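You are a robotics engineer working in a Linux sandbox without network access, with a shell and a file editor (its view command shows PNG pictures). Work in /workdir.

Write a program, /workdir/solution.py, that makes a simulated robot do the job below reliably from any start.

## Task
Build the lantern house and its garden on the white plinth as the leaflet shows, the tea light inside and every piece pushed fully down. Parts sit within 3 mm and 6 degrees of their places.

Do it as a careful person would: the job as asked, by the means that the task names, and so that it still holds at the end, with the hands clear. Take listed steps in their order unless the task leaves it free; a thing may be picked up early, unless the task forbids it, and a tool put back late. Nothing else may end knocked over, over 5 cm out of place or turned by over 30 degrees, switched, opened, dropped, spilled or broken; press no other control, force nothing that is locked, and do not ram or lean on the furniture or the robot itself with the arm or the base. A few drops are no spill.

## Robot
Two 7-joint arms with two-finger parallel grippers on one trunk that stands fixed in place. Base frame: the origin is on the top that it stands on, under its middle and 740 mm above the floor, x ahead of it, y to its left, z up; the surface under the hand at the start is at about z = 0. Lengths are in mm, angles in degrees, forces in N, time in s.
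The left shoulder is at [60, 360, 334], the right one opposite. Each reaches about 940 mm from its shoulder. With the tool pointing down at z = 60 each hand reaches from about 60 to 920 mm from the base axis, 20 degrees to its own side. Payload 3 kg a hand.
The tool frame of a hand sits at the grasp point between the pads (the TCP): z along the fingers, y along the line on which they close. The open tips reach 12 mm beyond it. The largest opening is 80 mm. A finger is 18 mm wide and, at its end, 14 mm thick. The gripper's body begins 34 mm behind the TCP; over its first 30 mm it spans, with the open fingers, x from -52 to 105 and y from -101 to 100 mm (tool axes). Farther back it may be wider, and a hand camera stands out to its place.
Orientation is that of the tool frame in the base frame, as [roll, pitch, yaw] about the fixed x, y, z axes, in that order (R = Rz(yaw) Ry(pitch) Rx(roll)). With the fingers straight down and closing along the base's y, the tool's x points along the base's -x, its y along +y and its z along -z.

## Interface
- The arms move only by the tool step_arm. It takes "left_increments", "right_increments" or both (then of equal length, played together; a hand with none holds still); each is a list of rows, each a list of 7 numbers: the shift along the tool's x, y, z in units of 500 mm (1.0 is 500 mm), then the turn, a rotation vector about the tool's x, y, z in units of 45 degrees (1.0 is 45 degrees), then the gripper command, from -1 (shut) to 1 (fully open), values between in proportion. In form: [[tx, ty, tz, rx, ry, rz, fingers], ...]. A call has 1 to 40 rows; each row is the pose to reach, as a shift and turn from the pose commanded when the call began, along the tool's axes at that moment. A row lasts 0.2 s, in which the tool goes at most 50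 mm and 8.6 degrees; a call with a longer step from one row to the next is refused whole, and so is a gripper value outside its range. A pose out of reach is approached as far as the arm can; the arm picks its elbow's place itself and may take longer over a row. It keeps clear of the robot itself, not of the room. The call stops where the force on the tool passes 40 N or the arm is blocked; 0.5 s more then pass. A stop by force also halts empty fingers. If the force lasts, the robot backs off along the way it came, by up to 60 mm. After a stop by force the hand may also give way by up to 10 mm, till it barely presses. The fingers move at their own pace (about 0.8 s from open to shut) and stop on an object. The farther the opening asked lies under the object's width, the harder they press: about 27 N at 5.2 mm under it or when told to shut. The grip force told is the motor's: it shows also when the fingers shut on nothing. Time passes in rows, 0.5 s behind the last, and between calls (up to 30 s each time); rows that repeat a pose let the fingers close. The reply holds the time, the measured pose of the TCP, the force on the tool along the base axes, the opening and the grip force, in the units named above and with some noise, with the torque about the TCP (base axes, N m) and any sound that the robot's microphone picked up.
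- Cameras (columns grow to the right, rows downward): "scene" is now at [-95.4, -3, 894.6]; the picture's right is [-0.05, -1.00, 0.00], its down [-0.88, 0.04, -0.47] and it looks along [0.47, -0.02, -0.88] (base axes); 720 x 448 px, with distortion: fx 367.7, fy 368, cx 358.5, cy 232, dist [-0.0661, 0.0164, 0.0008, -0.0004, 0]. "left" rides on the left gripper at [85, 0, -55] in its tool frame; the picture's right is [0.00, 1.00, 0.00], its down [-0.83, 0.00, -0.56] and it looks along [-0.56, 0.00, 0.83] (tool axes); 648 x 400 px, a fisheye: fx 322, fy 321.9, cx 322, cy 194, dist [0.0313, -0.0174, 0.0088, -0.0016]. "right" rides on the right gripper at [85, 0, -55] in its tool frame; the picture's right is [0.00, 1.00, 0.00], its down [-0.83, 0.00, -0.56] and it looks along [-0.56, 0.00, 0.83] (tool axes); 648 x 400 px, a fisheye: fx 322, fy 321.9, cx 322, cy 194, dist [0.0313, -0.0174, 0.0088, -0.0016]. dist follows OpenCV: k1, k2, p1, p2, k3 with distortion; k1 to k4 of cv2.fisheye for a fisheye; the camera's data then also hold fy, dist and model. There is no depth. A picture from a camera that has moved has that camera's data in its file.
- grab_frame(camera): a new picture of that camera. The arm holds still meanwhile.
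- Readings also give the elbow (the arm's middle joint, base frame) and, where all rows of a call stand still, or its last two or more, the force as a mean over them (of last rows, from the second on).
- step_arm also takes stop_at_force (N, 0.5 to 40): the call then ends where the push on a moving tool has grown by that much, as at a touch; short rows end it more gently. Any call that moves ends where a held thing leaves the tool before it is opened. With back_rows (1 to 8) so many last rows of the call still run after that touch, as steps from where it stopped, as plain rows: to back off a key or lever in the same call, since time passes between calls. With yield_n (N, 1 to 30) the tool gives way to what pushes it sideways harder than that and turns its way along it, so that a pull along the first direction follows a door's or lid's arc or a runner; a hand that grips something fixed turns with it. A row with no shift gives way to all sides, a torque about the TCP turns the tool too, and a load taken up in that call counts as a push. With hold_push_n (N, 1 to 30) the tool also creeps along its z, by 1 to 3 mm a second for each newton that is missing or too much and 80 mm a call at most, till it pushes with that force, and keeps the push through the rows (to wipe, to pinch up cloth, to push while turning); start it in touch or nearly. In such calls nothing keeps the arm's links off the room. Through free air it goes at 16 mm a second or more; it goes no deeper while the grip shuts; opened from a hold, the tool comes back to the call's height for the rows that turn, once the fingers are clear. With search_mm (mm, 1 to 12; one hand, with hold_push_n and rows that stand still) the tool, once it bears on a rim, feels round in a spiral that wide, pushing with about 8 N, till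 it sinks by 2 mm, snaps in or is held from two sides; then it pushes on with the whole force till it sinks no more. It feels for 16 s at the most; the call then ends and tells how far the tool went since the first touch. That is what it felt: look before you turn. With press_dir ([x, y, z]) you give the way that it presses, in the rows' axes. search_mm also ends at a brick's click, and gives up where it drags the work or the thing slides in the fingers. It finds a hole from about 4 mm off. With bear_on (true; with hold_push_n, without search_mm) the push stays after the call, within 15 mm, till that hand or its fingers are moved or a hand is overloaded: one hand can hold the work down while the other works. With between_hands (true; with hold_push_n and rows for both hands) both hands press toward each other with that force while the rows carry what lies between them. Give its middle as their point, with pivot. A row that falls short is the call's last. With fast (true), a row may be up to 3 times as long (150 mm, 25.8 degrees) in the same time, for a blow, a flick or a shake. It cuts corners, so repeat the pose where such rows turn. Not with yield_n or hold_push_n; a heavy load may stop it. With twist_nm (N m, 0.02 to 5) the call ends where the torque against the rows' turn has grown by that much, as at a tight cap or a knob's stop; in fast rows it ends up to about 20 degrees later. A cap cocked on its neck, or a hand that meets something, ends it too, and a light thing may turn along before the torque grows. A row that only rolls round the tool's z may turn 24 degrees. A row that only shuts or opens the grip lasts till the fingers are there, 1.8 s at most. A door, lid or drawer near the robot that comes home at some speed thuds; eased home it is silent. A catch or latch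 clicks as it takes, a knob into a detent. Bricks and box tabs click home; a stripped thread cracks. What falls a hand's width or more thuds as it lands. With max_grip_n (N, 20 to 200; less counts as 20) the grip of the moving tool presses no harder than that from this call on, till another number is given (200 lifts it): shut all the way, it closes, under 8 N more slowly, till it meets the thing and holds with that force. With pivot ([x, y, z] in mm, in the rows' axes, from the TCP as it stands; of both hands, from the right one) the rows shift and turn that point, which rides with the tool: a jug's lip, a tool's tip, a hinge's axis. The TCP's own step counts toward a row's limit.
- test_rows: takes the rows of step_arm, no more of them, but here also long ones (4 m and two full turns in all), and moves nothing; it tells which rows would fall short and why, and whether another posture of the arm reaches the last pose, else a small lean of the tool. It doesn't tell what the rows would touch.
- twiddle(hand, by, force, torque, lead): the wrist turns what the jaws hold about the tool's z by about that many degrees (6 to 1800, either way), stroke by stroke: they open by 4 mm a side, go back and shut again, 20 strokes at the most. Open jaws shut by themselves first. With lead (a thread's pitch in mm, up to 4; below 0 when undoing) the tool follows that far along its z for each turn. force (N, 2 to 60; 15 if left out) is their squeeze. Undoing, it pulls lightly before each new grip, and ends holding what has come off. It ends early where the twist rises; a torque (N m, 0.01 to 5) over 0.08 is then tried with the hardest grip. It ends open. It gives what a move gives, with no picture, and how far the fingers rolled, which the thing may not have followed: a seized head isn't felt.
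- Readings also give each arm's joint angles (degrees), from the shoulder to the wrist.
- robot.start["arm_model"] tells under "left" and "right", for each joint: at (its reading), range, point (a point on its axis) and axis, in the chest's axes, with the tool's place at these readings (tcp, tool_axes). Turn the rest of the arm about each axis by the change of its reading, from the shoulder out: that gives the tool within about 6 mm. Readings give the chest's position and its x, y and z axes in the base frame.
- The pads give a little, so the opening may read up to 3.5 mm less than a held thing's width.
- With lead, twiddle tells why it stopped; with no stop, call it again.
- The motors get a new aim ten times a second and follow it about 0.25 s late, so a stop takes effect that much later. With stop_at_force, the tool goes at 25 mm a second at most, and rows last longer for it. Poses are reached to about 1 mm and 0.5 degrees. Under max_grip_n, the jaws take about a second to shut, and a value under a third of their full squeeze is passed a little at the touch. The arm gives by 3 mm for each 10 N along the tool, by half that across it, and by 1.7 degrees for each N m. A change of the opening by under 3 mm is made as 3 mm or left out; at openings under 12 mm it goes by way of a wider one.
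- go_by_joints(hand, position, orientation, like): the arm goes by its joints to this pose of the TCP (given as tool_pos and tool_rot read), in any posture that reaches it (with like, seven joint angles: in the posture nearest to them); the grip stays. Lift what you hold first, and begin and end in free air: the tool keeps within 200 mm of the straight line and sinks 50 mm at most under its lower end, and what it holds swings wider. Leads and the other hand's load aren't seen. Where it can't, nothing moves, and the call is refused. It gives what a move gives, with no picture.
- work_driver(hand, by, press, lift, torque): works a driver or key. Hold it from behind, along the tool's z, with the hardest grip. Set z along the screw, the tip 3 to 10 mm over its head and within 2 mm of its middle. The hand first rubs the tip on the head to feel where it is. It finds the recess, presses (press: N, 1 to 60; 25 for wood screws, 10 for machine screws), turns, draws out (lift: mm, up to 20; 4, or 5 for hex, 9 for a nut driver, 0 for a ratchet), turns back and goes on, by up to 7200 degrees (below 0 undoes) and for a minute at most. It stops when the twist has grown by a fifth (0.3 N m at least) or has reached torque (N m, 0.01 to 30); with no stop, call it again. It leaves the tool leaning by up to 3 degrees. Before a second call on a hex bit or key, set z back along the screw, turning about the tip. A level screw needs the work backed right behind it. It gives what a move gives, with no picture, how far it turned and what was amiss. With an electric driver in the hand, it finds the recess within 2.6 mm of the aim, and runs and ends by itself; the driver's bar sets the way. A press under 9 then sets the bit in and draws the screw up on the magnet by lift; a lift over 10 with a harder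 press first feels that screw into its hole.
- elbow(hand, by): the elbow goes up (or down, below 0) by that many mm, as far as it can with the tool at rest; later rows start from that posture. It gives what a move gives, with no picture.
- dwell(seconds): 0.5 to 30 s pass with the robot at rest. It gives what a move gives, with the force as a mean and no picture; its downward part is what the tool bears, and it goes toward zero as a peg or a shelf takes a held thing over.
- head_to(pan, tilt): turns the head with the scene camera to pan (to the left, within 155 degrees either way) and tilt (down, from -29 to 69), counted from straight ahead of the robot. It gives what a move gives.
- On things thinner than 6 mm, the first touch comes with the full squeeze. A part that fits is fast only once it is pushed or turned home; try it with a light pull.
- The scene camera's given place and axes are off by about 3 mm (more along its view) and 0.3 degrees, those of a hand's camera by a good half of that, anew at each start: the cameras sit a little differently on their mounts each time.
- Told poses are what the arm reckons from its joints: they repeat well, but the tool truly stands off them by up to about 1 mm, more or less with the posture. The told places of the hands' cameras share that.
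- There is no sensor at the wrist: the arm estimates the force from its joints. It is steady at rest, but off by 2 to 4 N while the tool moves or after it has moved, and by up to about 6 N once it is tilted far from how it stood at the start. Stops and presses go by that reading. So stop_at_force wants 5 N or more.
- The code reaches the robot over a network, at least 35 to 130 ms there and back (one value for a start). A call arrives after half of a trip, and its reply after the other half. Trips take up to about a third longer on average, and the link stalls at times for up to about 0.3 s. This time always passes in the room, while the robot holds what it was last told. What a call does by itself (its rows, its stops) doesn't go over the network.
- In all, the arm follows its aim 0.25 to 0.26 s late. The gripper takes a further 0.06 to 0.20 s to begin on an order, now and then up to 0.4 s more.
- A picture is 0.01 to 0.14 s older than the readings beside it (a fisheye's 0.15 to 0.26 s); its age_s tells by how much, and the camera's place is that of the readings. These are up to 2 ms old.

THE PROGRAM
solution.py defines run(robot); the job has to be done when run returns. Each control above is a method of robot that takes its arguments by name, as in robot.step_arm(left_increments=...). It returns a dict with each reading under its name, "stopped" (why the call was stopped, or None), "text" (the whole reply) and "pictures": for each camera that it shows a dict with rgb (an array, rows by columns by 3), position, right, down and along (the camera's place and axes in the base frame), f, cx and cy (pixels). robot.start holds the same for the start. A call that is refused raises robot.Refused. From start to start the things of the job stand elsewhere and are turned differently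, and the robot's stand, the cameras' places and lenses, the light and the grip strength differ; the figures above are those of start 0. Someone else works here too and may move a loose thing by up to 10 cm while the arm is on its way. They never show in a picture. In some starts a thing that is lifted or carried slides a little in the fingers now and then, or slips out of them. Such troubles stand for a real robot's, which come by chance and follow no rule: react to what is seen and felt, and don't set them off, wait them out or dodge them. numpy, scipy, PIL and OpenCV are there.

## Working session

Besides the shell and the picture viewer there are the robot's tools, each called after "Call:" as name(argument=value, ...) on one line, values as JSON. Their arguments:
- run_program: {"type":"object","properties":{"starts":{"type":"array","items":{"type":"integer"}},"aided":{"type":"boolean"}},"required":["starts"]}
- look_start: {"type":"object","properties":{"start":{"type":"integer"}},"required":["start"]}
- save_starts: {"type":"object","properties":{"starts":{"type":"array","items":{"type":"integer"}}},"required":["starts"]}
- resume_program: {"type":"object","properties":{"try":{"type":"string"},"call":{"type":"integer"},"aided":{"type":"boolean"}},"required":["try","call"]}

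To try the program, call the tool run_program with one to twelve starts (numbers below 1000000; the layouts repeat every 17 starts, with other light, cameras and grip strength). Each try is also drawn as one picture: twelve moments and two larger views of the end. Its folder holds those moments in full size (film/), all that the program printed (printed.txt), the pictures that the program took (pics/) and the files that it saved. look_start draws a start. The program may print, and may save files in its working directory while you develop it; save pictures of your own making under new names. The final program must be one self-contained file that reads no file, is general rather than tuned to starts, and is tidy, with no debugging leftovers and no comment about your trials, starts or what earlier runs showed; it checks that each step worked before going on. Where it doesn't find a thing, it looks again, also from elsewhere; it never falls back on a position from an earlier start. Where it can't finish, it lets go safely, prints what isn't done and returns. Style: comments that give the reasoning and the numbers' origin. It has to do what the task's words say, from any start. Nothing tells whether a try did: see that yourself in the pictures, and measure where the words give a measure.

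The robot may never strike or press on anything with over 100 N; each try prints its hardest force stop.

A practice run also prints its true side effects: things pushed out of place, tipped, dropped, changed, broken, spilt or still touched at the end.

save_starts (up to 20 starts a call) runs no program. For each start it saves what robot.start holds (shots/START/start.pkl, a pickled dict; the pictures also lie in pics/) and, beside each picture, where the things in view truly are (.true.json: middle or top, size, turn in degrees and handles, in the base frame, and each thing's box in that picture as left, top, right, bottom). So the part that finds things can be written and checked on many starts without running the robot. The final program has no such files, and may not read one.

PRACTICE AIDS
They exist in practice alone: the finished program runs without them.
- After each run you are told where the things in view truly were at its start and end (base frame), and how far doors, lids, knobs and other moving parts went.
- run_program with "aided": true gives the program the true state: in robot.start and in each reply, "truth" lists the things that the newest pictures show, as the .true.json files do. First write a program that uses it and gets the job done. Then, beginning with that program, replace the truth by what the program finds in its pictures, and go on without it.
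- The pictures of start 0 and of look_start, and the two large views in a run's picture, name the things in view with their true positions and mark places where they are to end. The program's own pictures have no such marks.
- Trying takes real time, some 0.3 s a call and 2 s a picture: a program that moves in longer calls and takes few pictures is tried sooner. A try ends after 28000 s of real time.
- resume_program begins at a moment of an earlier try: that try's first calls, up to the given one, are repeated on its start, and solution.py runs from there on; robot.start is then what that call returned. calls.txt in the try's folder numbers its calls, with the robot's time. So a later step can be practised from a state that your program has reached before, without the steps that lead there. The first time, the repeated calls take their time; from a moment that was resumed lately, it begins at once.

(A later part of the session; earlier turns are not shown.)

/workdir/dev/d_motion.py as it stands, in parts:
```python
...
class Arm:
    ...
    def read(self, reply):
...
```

```bash
cd /workdir; cat dev/x_log.py dev/x_truth.py dev/x_onestep.py; cat dev/t_replay.py
```

```text
# ---- development logging (not part of the final program)
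import sys, pickle, time, traceback, functools
np.set_printoptions(precision=1, suppress=True, linewidth=200)
def vs(v): return f'[s{v.seen:.2f} c{v.colour:.2f} g{v.gain:.2f} e{v.edges:.2f}]'
class Spy:
    def __init__(s, robot): s.r, s.n, s.start, s.Refused, s.truth = robot, 0, robot.start, robot.Refused, []
    def __getattr__(s, name):
        def f(**k):
            s.n += 1
            try: rep = getattr(s.r, name)(**k)
            except s.r.Refused as e: print(f'    #{s.n} REFUSED {name}: {e}'); raise
            if name == 'grab_frame':
                new = rep.get('truth') or []
                s.truth = new + [t for t in s.truth if t['name'] not in {x['name'] for x in new}]
            else:
                ex = [l[:110] for l in rep['text'].split('\n') if l and not l.startswith(('left_', 'right_', 'chest', 'head', 'time', 'stops so')) and 'joints allow' not in l]
                if ex and name != 'dwell' and 'every row is' not in ex[0] and 'as much as was asked' not in ex[0] or any('sound' in l or 'heard' in l for l in ex): print(f'    #{s.n} {name}', ex)
            return rep
        return f
def terr(t, truth):
    c = [x for x in true_poses(truth or []) if x[0] is t.kind]
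    if t.pose is None or not c: return ''
    mid = spot(t.pose, [96, 0, 133]) if t.kind is LEAFLET else mid_of(t)
    k, T, tilt, cen = min(c, key=lambda x: norm(x[3] - mid))
    per = 360 / t.kind.turns; dy = (heading(t.pose) - heading(T) + per / 2) % per - per / 2
    return f'TRUE d {mid - cen} tilt {tilt}' + (f' dyaw {dy:.1f}' if tilt < 30 and per > 40 else '')
def where(t): return 'lost' if t.pose is None else f'{t.centre} yaw {heading(t.pose):.0f} lean {lean(t.pose):.0f}'
def state(job):
    things = job.room.bases + job.room.parts; ix = lambda t: None if t is None else things.index(t)
    return dict(things=[(t.pose, ix(t.base), t.place, t.held) for t in things], wall=job.room.wall, table=np.packbits(job.room.table), floor=job.room.floor, head=job.room.head,
                cams={k: (c.correction, c.doubt, c.gains) for k, c in job.eyes.cameras.items()},
                arms=[(ix(a.load), a.hold, a.grip_width, a.opening, a.mount) for a in job.arms], reply={k: v for k, v in job.arms[0].reply.items() if k not in ('pictures', 'truth')})
def restore(job, s):
    things = job.room.bases + job.room.parts
    for t, (p, b, pl, h) in zip(things, s['things']):
        t.pose, t.base, t.place, t.held = p, None if b is None else things[b], pl, h
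        if b == 0: t.place = min((st for _, st in STEPS), key=lambda st: np.abs(st - pl).max())
    job.room.head = s.get('head', np.eye(4))
    job.room.wall, job.room.floor = s['wall'], s['floor']; job.room.table = np.unpackbits(s['table']).reshape(job.room.table.shape) > 0
    top = cv2.fillConvexPoly(np.zeros(job.room.table.shape, np.uint8), np.int32(cv2.boxPoints(cv2.minAreaRect(cv2.findNonZero(np.uint8(job.room.table)))).round()), 1)
    job.room.inland = CELL * cv2.distanceTransform(np.pad(top, 1), cv2.DIST_L2, 5)[1:-1, 1:-1]
    for outline in STANDS: cv2.fillPoly(top, [np.int32(cells(np.array(outline))[::-1]).T.copy()], 0)
    job.room.table = top > 0
    for k, v in s['cams'].items(): c = job.eyes.cameras[k]; c.correction, c.doubt, c.gains = v
    for a, (l, *v) in zip(job.arms, s['arms']): a.load = None if l is None else things[l]; a.hold, a.grip_width, a.opening, a.mount = v
def after(cls, name):
    def deco(g):
        f = getattr(cls, name) if cls else globals()[name]
        def w(*a, **k):
            t0 = time.process_time()
            try: r = f(*a, **k)
            except Trouble as e: g(e, time.process_time() - t0, *a, **k); raise
            g(r, time.process_time() - t0, *a, **k); return r
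        setattr(cls, name, w) if cls else globals().__setitem__(name, w)
    return deco
J = []
def instrument(save=True):
    @after(Job, '__init__')
    def _(r, dt, s, robot): J[:] = [s]
    @after(View, '__init__')
    def _(r, dt, s, cam, pic, robot):
        s.n = J[0].robot.n
        if save: pickle.dump(dict(name=cam.name, picture=pic, truth=J[0].robot.truth, state=state(J[0])), open(f'v{s.n:04d}.pkl', 'wb'))
    @after(Room, 'locate')
    def _(r, dt, s, t, views, anywhere=False):
        if anywhere or not r.good or not (t in s.bases or t.base):
            print(f'  locate{"*" * anywhere} {t.name} {[v.n for v in views]} {r.good}', vs(s.results[0][1]) if s.results else '', where(t), terr(t, J[0].robot.truth), np.array([x[0] for x in s.results[:3]]), f'{dt:.1f}s')
    @after(Eyes, 'calibrate')
    def _(r, dt, s, views): print('  calib', [between(np.eye(4), c.correction) * [1, 1, 1, 10, 10, 10] for c in s.cameras.values()], terr(s.room.plinth, J[0].robot.truth))
    @after(Eyes, 'aim')
    def _(r, dt, s, arm, *a, **k):
        if r is not True and r is not np.True_ or dt > 4: print('  aim', arm.name, r, f'{dt:.1f}s')
    f0 = Eyes.measure_hold
    def mh(s, arm, views, *a, **k):
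        h = arm.hold
        try: f0(s, arm, views, *a, **k)
        finally: print(f'  hold {arm.load.name} {[v.n for v in views]}', vs(s.verdict), between(np.eye(4), inverse(arm.tool) @ arm.load.pose @ inverse(h)), 'w', arm.width, terr(arm.load, J[0].robot.truth))
    Eyes.measure_hold = mh
    @after(None, 'plan_pick')
    def _(r, dt, arms, part, seat): print(f'  plan {r.cost:.1f}', r.arm and (r.arm.name, r.width, r.opening, round(lean(r.hold @ DOWN)), len(r.goals)), f'{dt:.1f}s')
    tk = Job.take; Job.take = lambda s, way, part: tk(way, part)
    @after(Job, 'take')
    def _(r, dt, s, way, part): print(f'  #{s.robot.n} take w {way.arm.width}', vs(s.last) if isinstance(s.last, Verdict) else '')
    @after(Room, 'sits')
    def _(r, dt, s, part, views): print(f'  {"confirm" if part.base is s.plinth else "locate"} {part.name} {[v.n for v in views]} {r}', vs(s.last[0]), s.last[1], f'{s.last[2]:.1f}', terr(part, J[0].robot.truth))
    @after(Room, 'stays')
    def _(r, dt, s, t, views): r or print(f'  ALARM {t.name} {[v.n for v in views]}', terr(t, J[0].robot.truth))
    @after(None, 'ways_to_pass')
    def _(r, dt, *a): print(f'  pass {r[1].cost:.1f}', r[1].arm and (r[1].arm.name, r[0].goals[0][:3, 3], r[1].width, round(lean(r[1].hold @ DOWN))), f'{dt:.1f}s')
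    @after(None, 'plan_shove')
    def _(r, dt, *a): print(f'  #{J[0].robot.n} shove {r.cost:.1f}', r.arm and (r.arm.name, r.goals[-3][:3, 3], r.goals[-1][:3, 3]), f'{dt:.1f}s')
    @after(Job, 'set_down')
    def _(r, dt, s, arm): print(f'  #{s.robot.n} set down at', arm.tool[:3, 3], r)
    f1, f2, f3 = Job.insert, Arm.follow, Job.step
    def ins(s, arm, goal, *a):
        arm.goal = goal; r = f1(arm, goal, *a); arm.goal = None; return r
    def fol(s, goals, **o):
        r = f2(s, goals, **o)
        if getattr(s, 'goal', None) is not None: print(f'      #{s.robot.n}', {k[:6]: v for k, v in o.items() if k != 'press_dir'}, between(s.goal, s.tool), 'f', s.force, 't', s.reply['time'])
        return r
    def stp(s):
        kind = (s.open_steps() or [[PLINTH]])[0][0]
        print(f'== #{s.robot.n} {kind.name} t={s.arms[0].reply["time"]} cpu={time.process_time():.0f}', flush=True)
        if save: pickle.dump(state(s), open(f's{s.robot.n:04d}.pkl', 'wb'))
        return f3(s)
    Job.insert, Arm.follow, Job.step = ins, fol, stp
real_run = run
def run(robot):
    out = sys.stdout; sys.stdout = open('log.txt', 'w', buffering=1)
    instrument(); spy = Spy(robot)
    pickle.dump(robot.start, open('start.pkl', 'wb'))
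    try: globals().get('experiment', real_run)(spy)
    except Exception: print(traceback.format_exc().strip())
    sys.stdout = out
    lines = open('log.txt').read().split('\n')
    print('\n'.join([l[17:80].replace('arm did not arrive ', '') for l in dict.fromkeys(lines[:-2]) if l.startswith('Trying')][:8] + [l[:120] for l in lines[-2:]]))

TRUE = {'house plinth': (PLINTH, 11, 0), 'battery tea light': (TEA_LIGHT, 19, 0), 'door gable': (DOOR, 54, 0), 'window gable': (WINDOW, 54, 0),
        'side wall': (WALL, 28, 0), 'dark fir half': (DARK_FIR, 39, 0), 'pale fir half': (PALE_FIR, 40, 0), 'picket fence': (FENCE, 20, 0),
        'house roof': (ROOF, 32.5, 90), 'brick chimney': (CHIMNEY, 22, 90), 'wooden snowman': (SNOWMAN, 34, 0)}
def true_poses(truth):
    out = []
    for t in truth:
        if t['name'] == 'parts board': k, h, y = BOARDS[0 if t['centre'][1] > 0 else 1][0], 10, 90
        elif 'leaflet' in t['name']:
            out.append((LEAFLET, pose(*t['centre'][:2], 0, yaw=t['yaw'] + 90) @ pose(-96), 0, np.array(t['centre']))); continue
        elif t['name'] in TRUE: k, h, y = TRUE[t['name']]
        else: continue
        out.append((k, pose(*t['centre'], yaw=t['yaw'] + y) @ pose(z=-h), t['tilt'], np.array(t['centre'])))
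    return out
def mid_of(t):
    h = [h for k, h, _ in TRUE.values() if k is t.kind]
    return spot(t.pose, [0, 0, h[0]]) if h else t.centre

def experiment(robot):
    import glob
    now = robot.start; best = None
    for f in glob.glob('/workdir/runs/0[3-9]*/s0*.pkl'):
        r = pickle.load(open(f, 'rb'))['reply']
        d = abs(r['time'] - now['time']) + np.abs(np.subtract(r['left_joint angles'], now['left_joint angles'])).sum() + np.abs(np.subtract(r['right_joint angles'], now['right_joint angles'])).sum()
        best = min(best or (d, f), (d, f))
    print('resume', best)
    job = resumed(robot, best[1].split('/')[-2], int(best[1][-8:-4]))
    try: job.persist(job.step, 12); r = 'seated'
    except Trouble as e: r = f'FAILED {e}'
    job.stand_back(); print(r)
import re, collections
def rel(job, t, truth):
    """error of the part less that of the plinth at the same place"""
    T = truepose(t, truth); e = t.centre - spot(T, t.shape.centre)
    return e
stats = collections.defaultdict(list); verbose = '-v' in sys.argv
only = [a[2:] for a in sys.argv[1:] if a.startswith('--')]
for run in [r for a in sys.argv[1:] if a[0] != '-' for r in sorted(glob.glob('/workdir/runs/' + a))]:
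    seen = collections.Counter()
    for line in open(run + '/log.txt'):
        m = re.match(r'  (locate\*?|hold|confirm) ([a-z ]+) \[([\d, ]+)\]', line)
        if not m or m[2] in ('plinth', 'leaflet') or 'board' in m[2]: continue
        if only and not any(o in m[1] + ' ' + m[2] for o in only): continue
        what, name, ns = m[1], m[2], eval('[' + m[3] + ']')
        seen[what, name] += 1
        if seen[what, name] > 2 or (what == 'locate*' and not only): continue
        job, V = loadv(run, *ns); room = job.room; truth = V[-1].truth
        cands = [t for t in room.parts if t.name == name and t.base is not room.plinth]
        try:
            if what == 'hold':
                arm = [a for a in job.arms if a.load is not None][0]; t = arm.load
                room.locate(room.plinth, V); job.eyes.measure_hold(arm, V, [room.plinth]); vd = job.eyes.verdict
            elif what == 'confirm':
                kind, seat = job.open_steps()[0]; t = min(cands, key=lambda t: norm(t.centre - (room.plinth.pose @ seat)[:3, 3]))
                try: job.confirm(t, seat, V)
                except Trouble: pass
                vd = job.last[0]
            else:
                at = re.search(r'\] \[([-\d. ]+)\] yaw', line)
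                t = cands[0] if len(cands) == 1 or not at else min(cands, key=lambda t: 999 if t.pose is None else norm(t.centre - np.array(at[1].split(), float)))
                room.locate(t, V, what == 'locate*'); vd = room.results[0][1]
        except Trouble as e: print(run[-12:], what, name, ns, e); continue
        if t.pose is None: print(run[-12:], what, name, ns, 'lost', vs(vd)); continue
        c = [x for x in true_poses(truth) if x[0] is t.kind]
        if not c: continue
        e = t.centre - min(c, key=lambda x: norm(x[3] - t.centre))[3]
        e = spot(twist(job.last[1]), t.shape.centre) - t.shape.centre if what == 'confirm' else e @ pose(yaw=heading(t.pose))[:3, :3]
        if verbose: print(run[-12:], what, name, ns, vs(vd), e, terr(t, truth))
        if norm(e) < 15: stats[what, name].append([*e, vd.edges])
for k, v in sorted(stats.items()):
    v = np.array(v); print(f'{k[0]:8}{k[1]:15} n{len(v):3} rms', np.sqrt((v[:, :3] ** 2).mean(0)), f'z {v[:,2].mean():.2f} max {np.abs(v[:,:3]).max(0)} e {v[:,3].mean():.2f} min {v[:,3].min():.2f}')
```

```bash
cd /workdir; ls runs/049_start1034/pics | grep png | head -100 | tr '\n' ' '; echo; cat runs/049_start1034/pics/007_scene.json | head -c 900; echo; sed -n 1,147p dev/off.py; cat dev/o.sh
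```

```text
000_left.png 000_right.png 000_scene.png 008_scene.png 011_scene.png 016_right.png 020_right.png 025_right.png 029_right.png 034_left.png 038_left.png 045_left.png 047_left.png 054_right.png 057_right.png 061_scene.png 066_right.png 068_right.png 073_right.png 077_right.png 081_right.png 085_right.png 089_scene.png 094_right.png 097_right.png 1027_left.png 1028_right.png 1037_left.png 1038_right.png 103_left.png 1042_right.png 1045_right.png 1048_right.png 1051_right.png 113_right.png 116_right.png 120_right.png 123_right.png 128_left.png 131_left.png 137_left.png 140_left.png 145_right.png 149_right.png 153_left.png 157_left.png 160_left.png 163_left.png 168_right.png 171_right.png 174_right.png 178_right.png 182_left.png 186_left.png 190_right.png 194_right.png 198_right.png 206_left.png 210_left.png 213_left.png 222_right.png 225_right.png 228_right.png 231_right.png 236_left.png 239_left.png 243_left.png 252_scene.png 254_scene.png 257_left.png 260_left.png 264_right.png 267_right.png 271_scene.png 275_right.png 277_right.png 281_right.png 285_right.png 290_left.png 294_left.png 297_left.png 301_left.png 306_left.png 308_left.png 311_left.png 315_left.png 318_left.png 325_left.png 328_left.png 333_right.png 339_right.png 344_left.png 347_left.png 352_left.png 357_right.png 360_right.png 363_right.png 367_scene.png 370_left.png 373_left.png 

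# offline helpers (dev only)
import pickle, sys, glob, time, os
sys.path.insert(0, '/workdir/dev')
from vis import tile
np.set_printoptions(precision=2, suppress=True, linewidth=200)
class FakeRobot:
    def __init__(s, start): s.start = start
def setup(n):
    start = pickle.load(open(f'/workdir/shots/{n}/start.pkl', 'rb'))
    room = Room(); L, R = Arm(FakeRobot(start), 'left', room), Arm(FakeRobot(start), 'right', room); L.other, R.other = R, L
    return room, (L, R), {k: Camera(k, p) for k, p in start['pictures'].items()}
def getview(f, arms, cams):
    r = pickle.load(open(f, 'rb')); (nm, p), = r['pictures'].items()
    for a in arms: a.read(r['last'])
    v = View(cams[nm], p, [s for a in arms for s in a.shapes(p['position'], a.name == nm)]); v.truth = r.get('truth'); return v
def overlay(v, room, things=None, scale=1, box=None):
    things = room.known() if things is None else [t for t in things if t.pose is not None]
    im = cv2.resize(np.clip(255 * (v.rgb / 255) ** 0.8, 0, 255).astype(np.uint8)[..., ::-1], None, fx=scale, fy=scale, interpolation=cv2.INTER_CUBIC)
    d = Drawing(v, room, room.known())
    for t in things:
        e = Edges(t, d, 2)
        for p, o, c in zip(e.pixel, e.offset, e.clarity):
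            q = (p + 0.5) * scale - 0.5
            cv2.circle(im, tuple(np.int32(q.round()).tolist()), 0 if scale < 3 else 1, (0, 255, 0) if c > 0.5 and abs(o) < 1 else (255, 0, 255), -1)
    if box:
        c = (v.project(things[0].centre[None])[0] * scale).astype(int); im = cv2.getRectSubPix(im, (box, box), (float(c[0]), float(c[1])))
    return im
def terr(t, truth):
    c = [x for x in true_poses(truth) if x[0] is t.kind]
    if t.pose is None or not c: return 'none'
    mid = spot(t.pose, [96, 0, 133]) if t.kind is LEAFLET else mid_of(t)
    k, T, tilt, cen = min(c, key=lambda x: norm(x[3] - mid))
    per = 360 / t.kind.turns; dy = (heading(t.pose) - heading(T) + per / 2) % per - per / 2
    return f'd {mid - cen} tilt {lean(t.pose):.1f}/{tilt}' + (f' yaw {dy:.1f}' if tilt < 30 and per > 40 else '')
def vs(v): return f'[s{v.seen:.2f} c{v.colour:.2f} g{v.gain:.2f} e{v.edges:.2f}]'
def calib(n):
    room, arms, cams = setup(n)
    v = getview(f'runs/015_start{n}/scene.pkl', arms, cams)
    v.truth = [t for f in glob.glob(f'runs/015_start{n}/*.pkl') for t in pickle.load(open(f,'rb'))['truth']]
    room.find_table(v)
    for t in room.bases[:3]: room.find(t,[v])
    V=[getview(f, arms, cams) for f in sorted(glob.glob(f'runs/015_start{n}/[lr][345].pkl'))]
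    B=[b for b in room.bases[:3] if b.pose is not None]
    for S in (B[:1],B[:1]):
        adjust(room.backdrops(V+[v],S),{P:(P.pose,ON_TABLE) for P in S},{**{c:c.doubt for c in cams.values()},**{w:np.array([.5,.5,.5,.05,.05,.05]) for w in V}})
        for b in B: room.carry_riders(b)
    for c in cams.values(): c.doubt=c.doubt*0.4
    return room, arms, cams, v, V
PAL=np.array([(128,128,128),(255,255,255),(100,170,220),(255,255,255),(220,180,120),(60,30,0),(140,80,30),(200,0,0),(0,0,255),(255,255,0),(0,90,0),(0,220,0),(255,120,80),(255,0,120),(0,0,0)],np.uint8)[:,::-1]
def closeup(v, room, t, size=320):
    c=v.project(t.centre[None])[0]; r=t.shape.radius*v.camera.focal[0]/norm(t.centre-v.eye)*1.15; k=size/2/r
    M=np.array([[k,0,size/2-k*c[0]],[0,k,size/2-k*c[1]]])
    im=cv2.warpAffine(np.clip(255*(v.rgb/255)**0.7,0,255).astype(np.uint8)[...,::-1],M,(size,size),flags=cv2.INTER_CUBIC)
    d=Drawing(v,room,room.known()); e=Edges(t,d,2)
    for p,o,cl in zip(e.pixel,e.offset,e.clarity):
        cv2.circle(im,tuple(np.int32((M@[*p,1]).round()).tolist()),1,(0,255,0) if cl>.5 and abs(o)<1 else (255,0,255),-1)
    m=v.match.copy(); m[...,:2]=0
    lab=(PAL[m.argmax(-1)]*m.max(-1)[...,None]+(1-m.max(-1)[...,None])*128).astype(np.uint8)
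    return im, cv2.warpAffine(lab,M,(size,size),flags=cv2.INTER_NEAREST)

def restore(job, s):
    things = job.room.bases + job.room.parts
    for t, (p, b, pl, h) in zip(things, s['things']):
        t.pose, t.base, t.place, t.held = p, None if b is None else things[b], pl, h
        if b == 0: t.place = min((st for _, st in STEPS), key=lambda st: np.abs(st - pl).max())
    job.room.head = s.get('head', np.eye(4))
    job.room.wall, job.room.floor = s['wall'], s['floor']; job.room.table = np.unpackbits(s['table']).reshape(job.room.table.shape) > 0
    top = cv2.fillConvexPoly(np.zeros(job.room.table.shape, np.uint8), np.int32(cv2.boxPoints(cv2.minAreaRect(cv2.findNonZero(np.uint8(job.room.table)))).round()), 1)
    job.room.inland = CELL * cv2.distanceTransform(np.pad(top, 1), cv2.DIST_L2, 5)[1:-1, 1:-1]
    for outline in STANDS: cv2.fillPoly(top, [np.int32(cells(np.array(outline))[::-1]).T.copy()], 0)
    job.room.table = top > 0
    for k, v in s['cams'].items(): c = job.eyes.cameras[k]; c.correction, c.doubt, c.gains = v
    for a, (l, *v) in zip(job.arms, s['arms']): a.load = None if l is None else things[l]; a.hold, a.grip_width, a.opening, a.mount = v
    for a in job.arms: a.read(s['reply'])
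JOBS = {}
def rdir(run): return run if '/' in run else glob.glob(f'/workdir/runs/{run}')[0]
def loadjob(run):
    if run not in JOBS: JOBS[run] = Job(FakeRobot(pickle.load(open(rdir(run) + '/start.pkl', 'rb'))))
    return JOBS[run]
def loadv(run, *ns):
    job = loadjob(run); out = []
    for n in ns:
        r = pickle.load(open(f'{rdir(run)}/v{n:04d}.pkl', 'rb')); restore(job, r['state']); p = r['picture']
        v = View(job.eyes.cameras[r['name']], p, [s for a in job.arms for s in a.shapes(p['position'], a.name == r['name'])] + [(HEAD_SHAPE, job.room.head), (STANDS_SHAPE, np.eye(4))])
        v.truth, v.n, v.raw = r['truth'], n, p['rgb']; out.append(v)
    return job, out
def loads(run, n):
    job = loadjob(run); restore(job, pickle.load(open(f'{rdir(run)}/s{n:04d}.pkl', 'rb'))); return job
def part(job, kind, i=0): return [t for t in job.room.parts if t.kind is kind][i]
def truepose(t, truth):
    c = [x for x in true_poses(truth) if x[0] is t.kind]
    return min(c, key=lambda x: 0 if t.pose is None else norm(x[3] - t.centre))[1]
import re
def samples(name, runs, whats=('locate', 'hold', 'confirm'), per=8):
    out = []
    for run in [r for a in runs for r in sorted(glob.glob('/workdir/runs/' + a))]:
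        ns = []
        for line in open(run + '/log.txt'):
            m = re.match(r'  (locate|hold|confirm) ([a-z ]+) \[([\d, ]+)\]', line)
            if m and m[2] == name and m[1] in whats and 'False' not in line: ns += [n for n in eval('[' + m[3] + ']') if n not in ns]
        for n in ns[:per]:
            job, (v,) = loadv(run, n); room = job.room
            if not v.camera.fisheye: continue
            c = [t for t in room.parts if t.name == name and t.base is not room.plinth and t.pose is not None]
            if not c: continue
            t = min(c, key=lambda t: norm(v.project(t.centre[None])[0] - v.camera.middle) - 300 * t.held)
            tr = [x for x in true_poses(v.truth) if x[0] is t.kind and norm(x[3] - t.centre) < 10 and x[2] < 2]
            if not tr: continue
            u = Thing(t.kind); u.pose = min((tr[0][1] @ w for w in t.kind.twins()), key=lambda p: apart(p, t.pose)[1])
            v.camera = copy.copy(v.camera)
            out.append((u, room.backdrops([v], [t])[0], run[-12:], n))
    return out
def fit_shape(make, p, data, rounds=(3, 2, 1.5, 1.5)):
    names = list(p); x = np.array([p[k] for k in names], float)
    first = [u.pose for u, *_ in data]; st = [np.zeros(6) for _ in data]
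    prior = np.diag(np.array([.6, .6, .6, .4, .4, .5]) ** -2.)
    for reach in rounds:
        S = make(**dict(zip(names, x))); tree = cKDTree(S.edge_point); D = []
        for i in range(len(x)):
            for h in (1e-3, -1e-3):
                E = make(**dict(zip(names, x + h * np.eye(len(x))[i]))).edge_point
                if E.shape == S.edge_point.shape and np.abs(E - S.edge_point).max() < .1: break
            D.append((E - S.edge_point) / h)
        D = np.array(D); H, g, keep = np.eye(len(x)) * .5, np.zeros(len(x)), []
        for (u, b, *_), s in zip(data, st):
            u.shape = S; e = Edges(u, b.with_things([u]), reach); m, P, sl = e.misses()
            w = 4 * e.weight * e.clarity / (1 + (m / (reach / 2.5)) ** 2) ** 1.5; w /= 1 + w.sum() / 320
            c = u.centre; A = np.c_[sl, np.radians(np.cross(P - c, sl))]
            B = ((D[:, tree.query(e.point)[1]] @ u.pose[:3, :3].T) * sl).sum(-1).T
            prior = np.diag(np.array(getattr(u, 'prior', [.6, .6, .6, .4, .4, .5])) ** -2.)
            AA, AB, Am = (A.T * w) @ A + prior, (A.T * w) @ B, (A.T * w) @ m - prior @ s
            H += (B.T * w) @ B - AB.T @ np.linalg.solve(AA, AB); g += (B.T * w) @ m - AB.T @ np.linalg.solve(AA, Am); keep.append((AA, AB, Am))
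        d = np.linalg.solve(H, g); x += d
        for (u, *_), s, f, (AA, AB, Am) in zip(data, st, first, keep):
            s += np.linalg.solve(AA, Am - AB @ d); C = pose(*spot(f, S.centre)); u.pose = C @ twist(s) @ inverse(C) @ f
    print(len(data), 'views;', ', '.join(f'{k} {p[k]}->{v:.2f}({s:.2f})' for k, v, s in zip(names, x, np.sqrt(np.diag(inverse(H))))))
    print('  mean offs', np.mean(st, 0), 'rms', np.std(st, 0), 'edges', np.mean([judge(u, [b]).edges for u, b, *_ in data]).round(3))
def show(data, size=400, n=4, file='/tmp/a.png'):
    ims = []
    for u, b, *r in data:
        v = b.view; c = v.project(u.centre[None])[0]; k = size / 2 / (u.shape.radius * v.camera.focal[0] / norm(u.centre - v.eye) * 1.1)
        M = np.array([[k, 0, size / 2 - k * c[0]], [0, k, size / 2 - k * c[1]]])
        im = cv2.warpAffine(np.clip(255 * (v.rgb / 255) ** 0.7, 0, 255).astype(np.uint8)[..., ::-1], M, (size, size), flags=cv2.INTER_CUBIC)
        e = Edges(u, b.with_things([u]), 2)
        for q, o, cl in zip(e.pixel, e.offset, e.clarity): cv2.circle(im, tuple(np.int32((M @ [*q, 1]).round()).tolist()), 1, (0, 255, 0) if cl > .5 and abs(o) < 1 else (255, 0, 255), -1)
        cv2.putText(im, ' '.join(map(str, r)), (4, 14), 0, .45, (0, 255, 255), 1); ims.append(im)
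    cv2.imwrite(file, tile(ims, n))
#!/bin/bash
# run an offline script with the library in front
cd /workdir; f=/tmp/k$$.py; cat dev/a_head.py dev/b_kit.py dev/c_view.py dev/c_fit.py dev/c_room.py dev/d_motion.py $(ls dev/e_job.py 2>/dev/null) dev/off.py dev/x_truth.py $1 > $f; shift; OMP_NUM_THREADS=1 OPENBLAS_NUM_THREADS=1 python3 $f "$@"; rm $fcat: runs/049_start1034/pics/007_scene.json: No such file or directory
```

```bash
cd /workdir; cat dev/c_view.py dev/c_fit.py; grep -n "LEAFLET\|SHEET" dev/b_kit.py
```

```text
# ---------------------------------------------------------------------------
# Cameras and their pictures
# ---------------------------------------------------------------------------

def tints(rgb):
    """log(red / green), log(blue / green) and log(grey level); the 6 keeps dark grain from swamping them."""
    logs = np.log(np.float32(rgb) + 6)
    return logs[..., 0] - logs[..., 1], logs[..., 2] - logs[..., 1], logs.mean(-1)


def white_balance(pixels):
    """The channel gains under which the table's, the wood's and the neutral tint are all most frequent."""
    red, blue, _ = tints(pixels[(pixels.max(1) < 250) & (pixels.min(1) > 40)])
    bins = np.linspace(-0.605, 0.605, 122)
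    counts = np.sqrt(cv2.GaussianBlur(np.histogram2d(red, blue, [bins, bins])[0], (0, 0), 1.5))
    votes = 0
    for material in ("table", "wood", "white"):
        row, column = (60 + round(100 * tint) for tint in COLOURS[material][:2])
        votes = votes + counts[row - 20:row + 21, column - 20:column + 21]
    red, blue = (np.array(np.unravel_index(votes.argmax(), votes.shape)) - 20) / 100
    return np.exp((red + blue) / 3 - np.float32([red, 0, blue])).astype(np.float32)


def colour_match(rgb):
    """For each pixel, how well each material explains it, from 0 to 1 (the best one)."""
    red, blue, level = tints(rgb)
    grain = 2.5 * np.exp(-level)
    likelihoods = []
    for own_red, own_blue, dark, bright in COLOURS.values():
        # Gloss and blur wash a tint out, so anything from 0.7 to 1.15 times it passes.
        strength = float(np.hypot(own_red, own_blue)) + 1e-6
        share = np.clip((red * own_red + blue * own_blue) / strength ** 2, 0.7, 1.15)
        off_tint = np.hypot(red - share * own_red, blue - share * own_blue) / (0.02 + 0.1 * strength + grain)
        off_level = (level - np.clip(level, *np.log(np.float32([dark + 6, bright + 6])))) / 0.2
        likelihoods.append(1 / (1 + (off_tint ** 2 + off_level ** 2) / 4) ** 3)
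    match = likelihoods / np.maximum(np.max(likelihoods, 0), 0.1)
    return np.ascontiguousarray(np.moveaxis(match, 0, -1))


TINT = np.array([colour[:2] for colour in COLOURS.values()])
LEVEL = np.array([np.log(np.add(colour[2:], 6)).mean() for colour in COLOURS.values()])


class Camera:
    """A lens, and how its true place differs from the told one."""

    def __init__(self, name, picture):
        self.name, self.fisheye = name, picture["model"] == "fisheye"
        self.focal = np.array([picture["f"], picture["fy"]])
        self.middle = np.array([picture["cx"], picture["cy"]])
        self.dist = np.array(picture["dist"], float)
        self.correction = np.eye(4)
        self.doubt = np.array([3, 3, 6, 0.3, 0.3, 0.3]) * (0.55 if self.fisheye else 1)  # as stated for the mounts
        self.size = np.array(picture["rgb"].shape[1::-1])
        pixels = np.stack(np.meshgrid(*map(np.arange, self.size)), -1)
        plane = ((pixels - self.middle) / self.focal).reshape(-1, 1, 2)
        plane = (cv2.fisheye if self.fisheye else cv2).undistortPoints(plane, np.eye(3), self.dist)
        self.rays = unit(np.dstack([plane.reshape(pixels.shape), np.ones(pixels.shape[:2])])).astype(np.float32)
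        self.lit = self.rays[..., 2] > np.cos(np.radians(61))  # a fisheye's corners are black beyond that
        self.gains = white_balance(picture["rgb"][self.lit])

    def project(self, points):
        """Pixels of points that are given in the camera's axes."""
        k, plane, ahead = self.dist, points[..., :2], points[..., 2:]
        if self.fisheye:
            radius = norm(plane, axis=-1, keepdims=True) + 1e-9
            angle = np.arctan2(radius, ahead)
            s = np.minimum(angle, 1.4) ** 2
            plane = plane * angle * (1 + s * (k[0] + s * (k[1] + s * (k[2] + s * k[3])))) / radius
        else:
            plane = np.clip(plane / np.maximum(ahead, 1), -2, 2)
            s = (plane ** 2).sum(-1, keepdims=True)
            skew = k[[3, 2]]
            plane = plane * (1 + s * (k[0] + s * (k[1] + s * k[4])) + 2 * (plane @ skew)[..., None]) + s * skew
        return plane * self.focal + self.middle

    def index(self, pixels):
        """Rows and columns of these pixels; off the picture, those of its border."""
        nearest = np.clip(pixels + 0.5, 0, self.size - 1).astype(int)
        return nearest[..., 1], nearest[..., 0]


class Drawing:
    """What a view should show: for each pixel the material and its distance."""

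    def __init__(self, view, room, things):
        self.view = view
        rays = view.camera.rays @ view.pose[:3, :3].T.astype(np.float32)
        self.depth = np.float32(view.eye[2]) / np.maximum(-rays[..., 2], 1e-3)
        ground = view.eye + rays * self.depth[..., None]
        self.material = room.on_table(ground).astype(np.uint8) * MATERIALS.index("table")
        for thing in things:
            self.add(thing.shape, thing.pose)
        for shape, place in view.robot:
            self.add(shape, place)
        self.depth[~view.camera.lit] = self.depth[:2] = self.depth[-2:] = self.depth[:, :2] = self.depth[:, -2:] = 0

    def match(self, index):
        """How well the drawing explains the picture's colour at these pixels."""
        material = self.material[index]
        return np.maximum(self.view.match[(*index, material)], 0.6 * (material < 2))

    def with_things(self, things):
        drawing = copy.copy(self)
        drawing.depth, drawing.material = self.depth.copy(), self.material.copy()
        for thing in things:
            drawing.add(thing.shape, thing.pose)
        return drawing

    def add(self, shape, place):
        camera, local = self.view.camera, inverse(self.view.pose) @ place
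        normals = shape.normal @ local[:3, :3].T
        offsets = (normals * apply(local, shape.anchor)).sum(1)
        for face in np.flatnonzero(offsets < 0):
            outline = apply(local, shape.outlines[face])
            ranges = norm(outline, axis=1)
            if (outline[:, 2] / ranges).max() < 0.35:
                continue
            pixels = camera.project(outline)
            low, high = np.maximum(pixels.min(0), 0).astype(int), np.minimum(pixels.max(0) + 2, camera.size).astype(int)
            if (high <= low).any():
                continue
            window = np.s_[low[1]:high[1], low[0]:high[0]]
            mask = cv2.fillPoly(np.zeros((high - low)[::-1], np.uint8), [np.int32((pixels - low) * 16)], 1, shift=4)
            depth = offsets[face] / np.minimum(camera.rays[window] @ normals[face], -1e-6)
            # At a grazing face's border the plane's depth runs off, so it is kept within the face's own.
            depth = np.clip(depth, ranges.min() - np.ptp(outline, axis=0).max() / 2, ranges.max())
            nearer = (mask > 0) & (depth < self.depth[window] + 0.01)
            self.depth[window][nearer] = depth[nearer]
            self.material[window][nearer] = shape.material[face]


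class View:
    """One picture, where it was taken from, and the parts of the robot that stood in it."""

    def __init__(self, camera, picture, robot):
        self.camera, self.robot = camera, robot
        self.told = frame(picture["position"], np.array(picture["along"]), picture["right"])
        self.correction = np.eye(4)  # the arm's own error in this posture
        # Where one channel is clipped all are, so that overexposed white stays white.
        self.rgb = np.minimum(picture["rgb"] * camera.gains, 255 * camera.gains.min())
        # Light (about the square of the grey level) blurs evenly across an edge, so edges are sought in it.
        self.contrast = np.dstack([(self.rgb @ np.float32([0.3, 0.59, 0.11])) ** 2, *tints(self.rgb)[:2]])
        self.match = colour_match(cv2.GaussianBlur(self.rgb, (0, 0), 0.5))

    @property
    def pose(self):
        return self.told @ self.camera.correction @ self.correction

    @property
    def eye(self):
        return self.pose[:3, 3]

    def project(self, points):
        return self.camera.project(apply(inverse(self.pose), points))


# ---------------------------------------------------------------------------
# Fitting shapes to pictures: coarsely by colour, finely by edges
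# ---------------------------------------------------------------------------

class Patches:
    """A fair sample of the surface of some shapes, for scoring many poses at once."""

    def __init__(self, placed_shapes, count):
        columns = [(apply(place, shape.point), shape.normal[shape.face] @ place[:3, :3].T, shape.area,
                    shape.material[shape.face]) for shape, place in placed_shapes]
        point, normal, area, material = map(np.concatenate, zip(*columns))
        # A rare material tells more per area than a common one, so it is drawn more often and weighs more.
        rarity = area.sum() / np.bincount(material, area)[material]
        odds = np.cumsum(area * rarity ** 0.5)
        chosen = np.searchsorted(odds, (np.arange(count) + RANDOM.random(count)) / count * odds[-1])
        self.point, self.normal, self.material = point[chosen], normal[chosen], material[chosen]
        self.weight = rarity[chosen] ** -0.2 / (rarity[chosen] ** -0.2).sum()

    def seen(self, poses, backdrop):
        """Each patch's visible weight, its colour match, and that of what would be seen without it."""
        view, camera = backdrop.view, backdrop.view.camera
        local = inverse(view.pose) @ poses
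        points = apply(local, self.point)
        ranges = norm(points, axis=-1)
        facing = -(points * (self.normal @ np.swapaxes(local[..., :3, :3], -1, -2))).sum(-1) / ranges
        index = camera.index(camera.project(points))
        weight = self.weight * np.maximum(facing, 0) * (ranges < backdrop.depth[index] + 3)
        return weight, view.match[(*index, self.material)], backdrop.match(index)

    def gain(self, poses, backdrops):
        """How much better each pose explains the pictures than the backdrops alone do."""
        total = 0
        for backdrop in backdrops:
            weight, own, rival = self.seen(poses, backdrop)
            total = total + (weight * (own - np.clip(rival, 0.35, 0.9))).sum(-1)
        return total


def climb(patches, backdrops, guess, pivot, spread, settle=lambda poses: poses):
    """The best pose by colour near a guess (cross-entropy search); spread is in the pivot's axes."""
    middle, width = np.zeros(6), np.array(spread, float)
    for _ in range(7):
        steps = middle + RANDOM.normal(size=(130, 6)) * width
        steps[0] = middle
        poses = settle(pivot @ twist(steps) @ inverse(pivot) @ guess)
        best = np.argsort(-patches.gain(poses, backdrops))[:12]
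        middle, width = steps[best[:6]].mean(0), 0.3 * width + 0.7 * steps[best].std(0)
    return poses[best[0]]


def edge_response(profile, inner, outer):
    """Along profiles of light and tint, how much each step looks like one from the inner to the outer material."""
    level = np.sqrt(np.abs(profile[..., 0]).mean(1, keepdims=True))
    change = profile[:, 4:] - profile[:, :-4]
    light, tint = change[..., 0] / (2 * level * (level + 25) + 1), change[..., 1:] * (level / (level + 25))[..., None]
    known = (outer >= 2)[:, None]
    due_level, due_tint = (LEVEL[outer] - LEVEL[inner])[:, None], (TINT[outer] - TINT[inner])[:, None]
    # Shade can make either side the darker one, unless the materials' levels lie far apart.
    by_level = known & (np.abs(due_level) > 1.2)
    by_tint = known & ~by_level & (norm(due_tint, axis=-1) > 0.12)
    light = np.where(by_level & (light * due_level < 0), 0, light)
    toward = (tint * unit(due_tint)).sum(-1)
    agreement = np.where(by_tint, np.clip(0.5 + 4 * toward / (norm(due_tint, axis=-1) + 0.01), 0.15, 1), 1)
    # The cameras blur colour more than light, so its say is capped.
    tint = np.where(known, np.maximum(toward, 0) * by_tint, 0.7 * norm(tint, axis=-1))
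    return np.hypot(light, 0.15 * np.tanh(tint / 0.1)) * agreement


class Edges:
    """A thing's visible edges in one view, each paired with the likeliest edge of the picture across it."""

    def __init__(self, thing, drawing, reach):
        self.thing, self.view = thing, drawing.view
        inner, outer = self.choose(drawing)
        if len(inner):
            self.pair(inner, outer, reach)
        else:
            self.offset = self.clarity = np.zeros(0)

    def choose(self, drawing):
        shape, camera = self.thing.shape, self.view.camera
        local = inverse(self.view.pose) @ self.thing.pose
        facing = ((inverse(local)[:3, 3] - shape.anchor) * shape.normal).sum(1) > 0
        own, other = shape.edge_face, shape.edge_neighbour
        crease = (other > own) & facing[other] & ((shape.normal[own] * shape.normal[other]).sum(1) < 0.4)
        live = facing[own] & (crease | (other < 0) | ~facing[other] | (shape.material[own] != shape.material[other]))
        points = apply(local, shape.edge_point[live])
        pixels, ranges = camera.project(points), norm(points, axis=1)
        along = camera.project(points + shape.edge_way[live] @ local[:3, :3].T) - pixels
        outward = unit(along)[:, ::-1] * [-1, 1]
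        inside, outside = camera.index(pixels - 1.2 * outward), camera.index(pixels + 1.6 * outward)
        inner, outer = drawing.material[inside], drawing.material[outside]
        slack = 2 + 3 * ranges / camera.focal[0]
        keep = ((inner == shape.material[own[live]])
                & ((inner != outer) | crease[live] | (drawing.depth[outside] > ranges + slack))
                & (np.minimum(drawing.depth[inside] + 4, drawing.depth[outside]) > ranges - slack))
        # The faint edge between a dark face and a narrow rim would be taken for the strong one beside it.
        both_dark = np.maximum(LEVEL[inner], LEVEL[outer]) < 4.1
        faint = ((other >= 0) & facing[other])[live] & ((inner == outer) | both_dark)
        keep &= ~faint | ((drawing.material[camera.index(pixels - 4.5 * outward)] == inner)
                          & (drawing.material[camera.index(pixels + 4.5 * outward)] == outer))
        self.point, self.pixel, self.outward = shape.edge_point[live][keep], pixels[keep], outward[keep]
        self.weight = np.minimum(1, shape.edge_length[live] * norm(along, axis=1) / 4)[keep]
        return inner[keep], outer[keep]

    def pair(self, inner, outer, reach):
        steps = np.arange(-reach - 1.5, reach + 1.6, 0.5)
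        line = self.pixel[:, None] + steps[:, None] * self.outward[:, None]
        sideways = self.outward[:, None, ::-1] * [-1, 1]
        profile = sum(cv2.remap(self.view.contrast, np.float32(line + side * sideways), None, cv2.INTER_CUBIC,
                                borderMode=cv2.BORDER_REPLICATE) for side in (-1, 0, 1)) / 3
        response = edge_response(profile, inner, outer)
        before, peak, after = response[:, :-2], response[:, 1:-1], response[:, 2:]
        steps = steps[3:-3]
        merit = np.sqrt(peak) * np.exp(-0.5 * (steps / reach) ** 2) * ((peak >= before) & (peak > after))
        best = np.arange(len(merit)), merit.argmax(1)
        before, peak, after = before[best], peak[best], after[best]
        self.offset = steps[best[1]] + 0.25 * np.clip((after - before) / (2 * peak - before - after + 1e-9), -1, 1)
        # Grain alone makes steps of up to 4 % of the grey level.
        self.clarity = np.clip((peak - 0.04) / 0.1, 0, 1) * (merit[best] > 0)
        self.weight *= np.where(inner != outer, 1, 0.4)

    def misses(self):
        """How many pixels each edge is off now, where it is, and how that changes per mm of its shift."""
        points = apply(self.thing.pose, self.point)
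        pixels = self.view.project(points + np.vstack([np.zeros(3), 0.1 * np.eye(3)])[:, None])
        across = ((pixels - self.pixel) * self.outward).sum(-1)
        return self.offset - across[0], points, (across[1:] - across[0]).T / 0.1


def adjust(backdrops, loose, cameras):
    """Moves things till their edges lie on those in the pictures (robust least squares).

    loose gives each thing a pivot and its doubt (mm and degrees) in the pivot's
    axes; cameras gives such doubts to views, or to cameras for all their views.
    """
    doubts = {**{thing: doubt for thing, (_, doubt) in loose.items()}, **cameras}
    block = {key: slice(6 * i, 6 * i + 6) for i, key in enumerate(doubts)}
    stiffness = np.concatenate(list(doubts.values())) ** -2.0
    first = {thing: thing.pose for thing in loose}
    state = np.concatenate([np.zeros(6 * len(loose))] + [between(np.eye(4), key.correction) for key in cameras])

    def levers(pivot, points, slopes):
        return np.c_[slopes @ pivot[:3, :3], np.radians(np.cross(points - pivot[:3, 3], slopes)) @ pivot[:3, :3]]

    for reach in (5, 3, 2, 1.5):
        drawings = [backdrop.with_things(loose) for backdrop in backdrops]
        pairs = [Edges(thing, drawing, reach) for drawing in drawings for thing in loose]
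        for scale in (reach / 2, reach / 3, reach / 4 + 0.1):
            square, pull = np.diag(stiffness), -stiffness * state
            for edges in pairs:
                misses, points, slopes = edges.misses()
                rows, own = np.zeros((len(misses), len(state))), block[edges.thing]
                rows[:, own] = levers(loose[edges.thing][0] @ pose(*state[own][:3]), points, slopes)
                for key in {edges.view, edges.view.camera} & set(block):
                    rows[:, block[key]] = -levers(edges.view.pose, points, slopes)
                # An edge point counts as good to half a pixel, and less the farther it is off.
                weight = 4 * edges.weight * edges.clarity / (1 + (misses / scale) ** 2) ** 1.5
                # Neighbours err alike, so all of them together are no better than some 80 points.
                weight /= 1 + weight.sum() / 320
                # Blur swells or shrinks a whole outline by about 0.4 pixels; that says nothing of its distance.
                weighted = (rows - weight @ rows / (weight.sum() + 0.4 ** -2)).T * weight
                square, pull = square + weighted @ rows, pull + weighted @ misses
            state += np.linalg.solve(square, pull)
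            for key, own in block.items():
                if key in loose:
                    key.pose = loose[key][0] @ twist(state[own]) @ inverse(loose[key][0]) @ first[key]
                else:
                    key.correction = twist(state[own])


@dataclass
class Verdict:
    """How well a thing's pose agrees with some pictures."""
    seen: float    # the share of it that is in sight, in the best picture
    colour: float  # the share of that which has the right colour
    gain: float    # by how much that beats the backdrop's share
    edges: float   # the share of its edges that the pictures show within a pixel

    @property
    def merit(self):
        return self.colour + self.gain + 4 * self.edges

    @property
    def good(self):
        """Gloss or shade can spoil most of a face's colour, so very clear edges make up for that."""
        return self.seen > 0.25 and self.edges > 0.55 and self.colour > (0.2 if self.edges > 0.8 else 0.4)


def judge(thing, backdrops):
    patches = Patches([(thing.shape, np.eye(4))], 800)
    shares, colour, edge = [], np.zeros(3), np.zeros(2)
    for backdrop in backdrops:
        drawing = backdrop.with_things([thing])
        weight, own, _ = patches.seen(thing.pose, drawing)
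        rival = patches.seen(thing.pose, backdrop)[2]
        toward = unit(spot(inverse(thing.pose), backdrop.view.eye) - patches.point)
        shares.append(weight.sum() / (patches.weight @ np.maximum((toward * patches.normal).sum(1), 0)))
        colour += [weight.sum(), weight @ own, weight @ rival]
        edges = Edges(thing, drawing, 2)
        edge += [edges.weight.sum(), edges.weight @ (edges.clarity * np.exp(-(edges.offset / 1.1) ** 4))]
    return Verdict(max(shares), colour[1] / (colour[0] + 1e-6), (colour[1] - colour[2]) / (colour[0] + 1e-6),
                   edge[1] / (edge[0] + 1))


def fit(backdrops, loose):
    """Adjusts the things and judges each. All views but the last may be off by their camera's doubt."""
    views = [backdrop.view for backdrop in backdrops]
    adjust(backdrops, loose, {view: view.camera.doubt for view in views[:-1]})
    verdicts = {thing: judge(thing, [backdrop.with_things(set(loose) - {thing}) for backdrop in backdrops])
                for thing in loose}
    for view in views:
        view.correction = np.eye(4)
    return verdicts
285:SHEET = pose(z=8, pitch=-60)
286:LEAFLET = Kind("leaflet", Shape(prism(oblong(148.5, 0, 297, 420), -3, 0, "print", place=SHEET), 12),
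289:LEAFLET_FOOT = Shape(prism(oblong(96.5, 0, 193, 420), 0, 4, "unknown"), 12)
```

```bash
cd /workdir; python3 - <<'E'
import cv2, numpy as np, json
d='runs/049_start1034/pics/'
ims=[cv2.imread(d+n) for n in ('000_scene.png','011_scene.png','061_scene.png','254_scene.png')]
cv2.imwrite('/tmp/a.png', np.vstack([np.hstack(ims[:2]),np.hstack(ims[2:])]))
print(open(d+'011_scene.json').read()[:800])
E
sed -n 1,45p dev/b_kit.py; sed -n 280,307p dev/b_kit.py
```

```text
{"position": [-96.9, -0.1, 893.1], "right": [-0.0008, -1.0, 0.0], "down": [-0.8914, 0.0007, -0.4532], "along": [0.4532, -0.0004, -0.8914], "f": 351.2, "cx": 358.5, "cy": 232.0, "fy": 351.5, "dist": [-0.0661, 0.0164, 0.0008, -0.0004, 0], "model": "radial", "age_s": 0.05}


# ---------------------------------------------------------------------------
# The kit: shapes, grips and seats. All sizes are measured in hand-camera
# pictures, rectified onto the part's plane. A part's frame has its origin in
# the middle of its foot and z up; a plate's faces look along y.
# ---------------------------------------------------------------------------

# Each material's tint, log(red / green) and log(blue / green), and its grey level in shade and in full light.
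# The first two, what is not modelled and the leaflet's print, are mostly grey but may show any colour.
COLOURS = {"unknown": (0, 0, 20, 255), "print": (0, 0, 120, 255),
           "table": (-0.14, 0.105, 55, 180), "white": (0, 0, 80, 255),
           "wood": (0.2, -0.35, 50, 200), "burnt": (0.2, -0.2, 5, 45), "brown": (0.32, -0.37, 25, 85),
           "red": (0.97, -0.06, 25, 85), "blue": (-0.35, 0.43, 25, 80), "yellow": (0.33, -0.85, 35, 150),
           "dark green": (-0.45, -0.4, 18, 55), "pale green": (-0.44, -0.64, 30, 90),
           "brick": (0.58, -0.3, 30, 120), "scarlet": (0.9, -0.02, 35, 130), "black": (-0.02, 0.05, 8, 75)}
MATERIALS = list(COLOURS)


def prism(outline, low, high, material, rim=None, place=np.eye(4)):
    """Faces (material, corners) of an anticlockwise outline drawn out along z. A slit to a hole has no sides."""
    bottom, top = (apply(place, [(x, y, z) for x, y in outline]) for z in (low, high))
    strokes = [(outline[i - 1], outline[i]) for i in range(len(outline))]
    sides = [(rim or material, np.array([bottom[i - 1], bottom[i], top[i], top[i - 1]]))
             for i, stroke in enumerate(strokes) if stroke[::-1] not in strokes]
    return [(material, top), (material, bottom[::-1])] + sides


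def lathe(profile, place=np.eye(4)):
    """Faces of a turned body; each (radius, height, material) ends a band of that material."""
    faces, ring = [], np.array(circle(0, 0, 1.005, 20))
    for (r0, z0, _), (r1, z1, material) in zip(profile, profile[1:]):
        lower, upper = (apply(place, np.c_[ring * r, np.full(len(ring), z)]) for r, z in ((r0, z0), (r1, z1)))
        if r0 == 0 or r1 == 0:
            faces.append((material, upper[::-1] if r0 == 0 else lower))
        else:
            faces += [(material, np.array([lower[i - 1], lower[i], upper[i], upper[i - 1]])) for i in range(len(ring))]
    return faces


def circle(x, y, radius, count, first=0, last=360):
    angles = np.radians(np.linspace(first, last, count, endpoint=last - first < 360))
    return list(zip(x + radius * np.cos(angles), y + radius * np.sin(angles)))


        oblong(x, y, length, 4.4) for x, y, length in (
            (0, -14, 40.5), (0, 58, 40.5), (102, 40, 20.5), (-102, 40, 20.5), (48, -68, 30.5), (-48, -68, 30.5))]]
    + lathe([(23.6, 18, ""), (23.6, 22, "wood"), (19.6, 22, "wood"), (19.6, 18, "wood")], pose(y=22)), 5),
    telltales=("white",))
# The leaflet, an A3 sheet, leans back from its foot line, which runs along y.
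SHEET = pose(z=8, pitch=-60)
LEAFLET = Kind("leaflet", Shape(prism(oblong(148.5, 0, 297, 420), -3, 0, "print", place=SHEET), 12),
               telltales=("print",))
# Its stand has a foot plate, which is mostly hidden and so counts only as an obstacle.
LEAFLET_FOOT = Shape(prism(oblong(96.5, 0, 193, 420), 0, 4, "unknown"), 12)

# What stands in each board's holders at first: (kind, x, y, length of its foot).
LEFT_HOLDERS = [(WALL, -70, -55, 92), (WALL, -5, -55, 92), (DOOR, 60, -55, 40), (WINDOW, 125, -55, 40),
                (DARK_FIR, -5, 75, 20), (DARK_FIR, 60, 75, 20)]
RIGHT_HOLDERS = [(FENCE, -70, -75, 30), (FENCE, -10, -75, 30), (PALE_FIR, 60, -75, 28), (PALE_FIR, 120, -75, 28)]
BOARDS = [(board("house parts board", LEFT_HOLDERS), LEFT_HOLDERS),
          (board("garden parts board", RIGHT_HOLDERS, [oblong(-75, 90, 24, 24)]), RIGHT_HOLDERS)]

# The leaflet's steps 2 to 10: each part with its seat in the plinth's frame.
STEPS = [(TEA_LIGHT, pose(0, 22, 18)),
         (DOOR, pose(0, -14, 6)), (WINDOW, pose(0, 58, 6)),
         (WALL, pose(40, 22, 18, yaw=90)), (WALL, pose(-40, 22, 18, yaw=90)),
         (ROOF, pose(0, 22, 71, yaw=90)),
         (CHIMNEY, pose(0, 22, 112, yaw=90)),
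         (DARK_FIR, pose(102, 40, 6)), (DARK_FIR, pose(-102, 40, 6)),
         (PALE_FIR, pose(102, 40, 18, yaw=90)), (PALE_FIR, pose(-102, 40, 18, yaw=90)),
         (FENCE, pose(48, -68, 6)), (FENCE, pose(-48, -68, 6)),
         (SNOWMAN, pose(105, -35, 8))]
```

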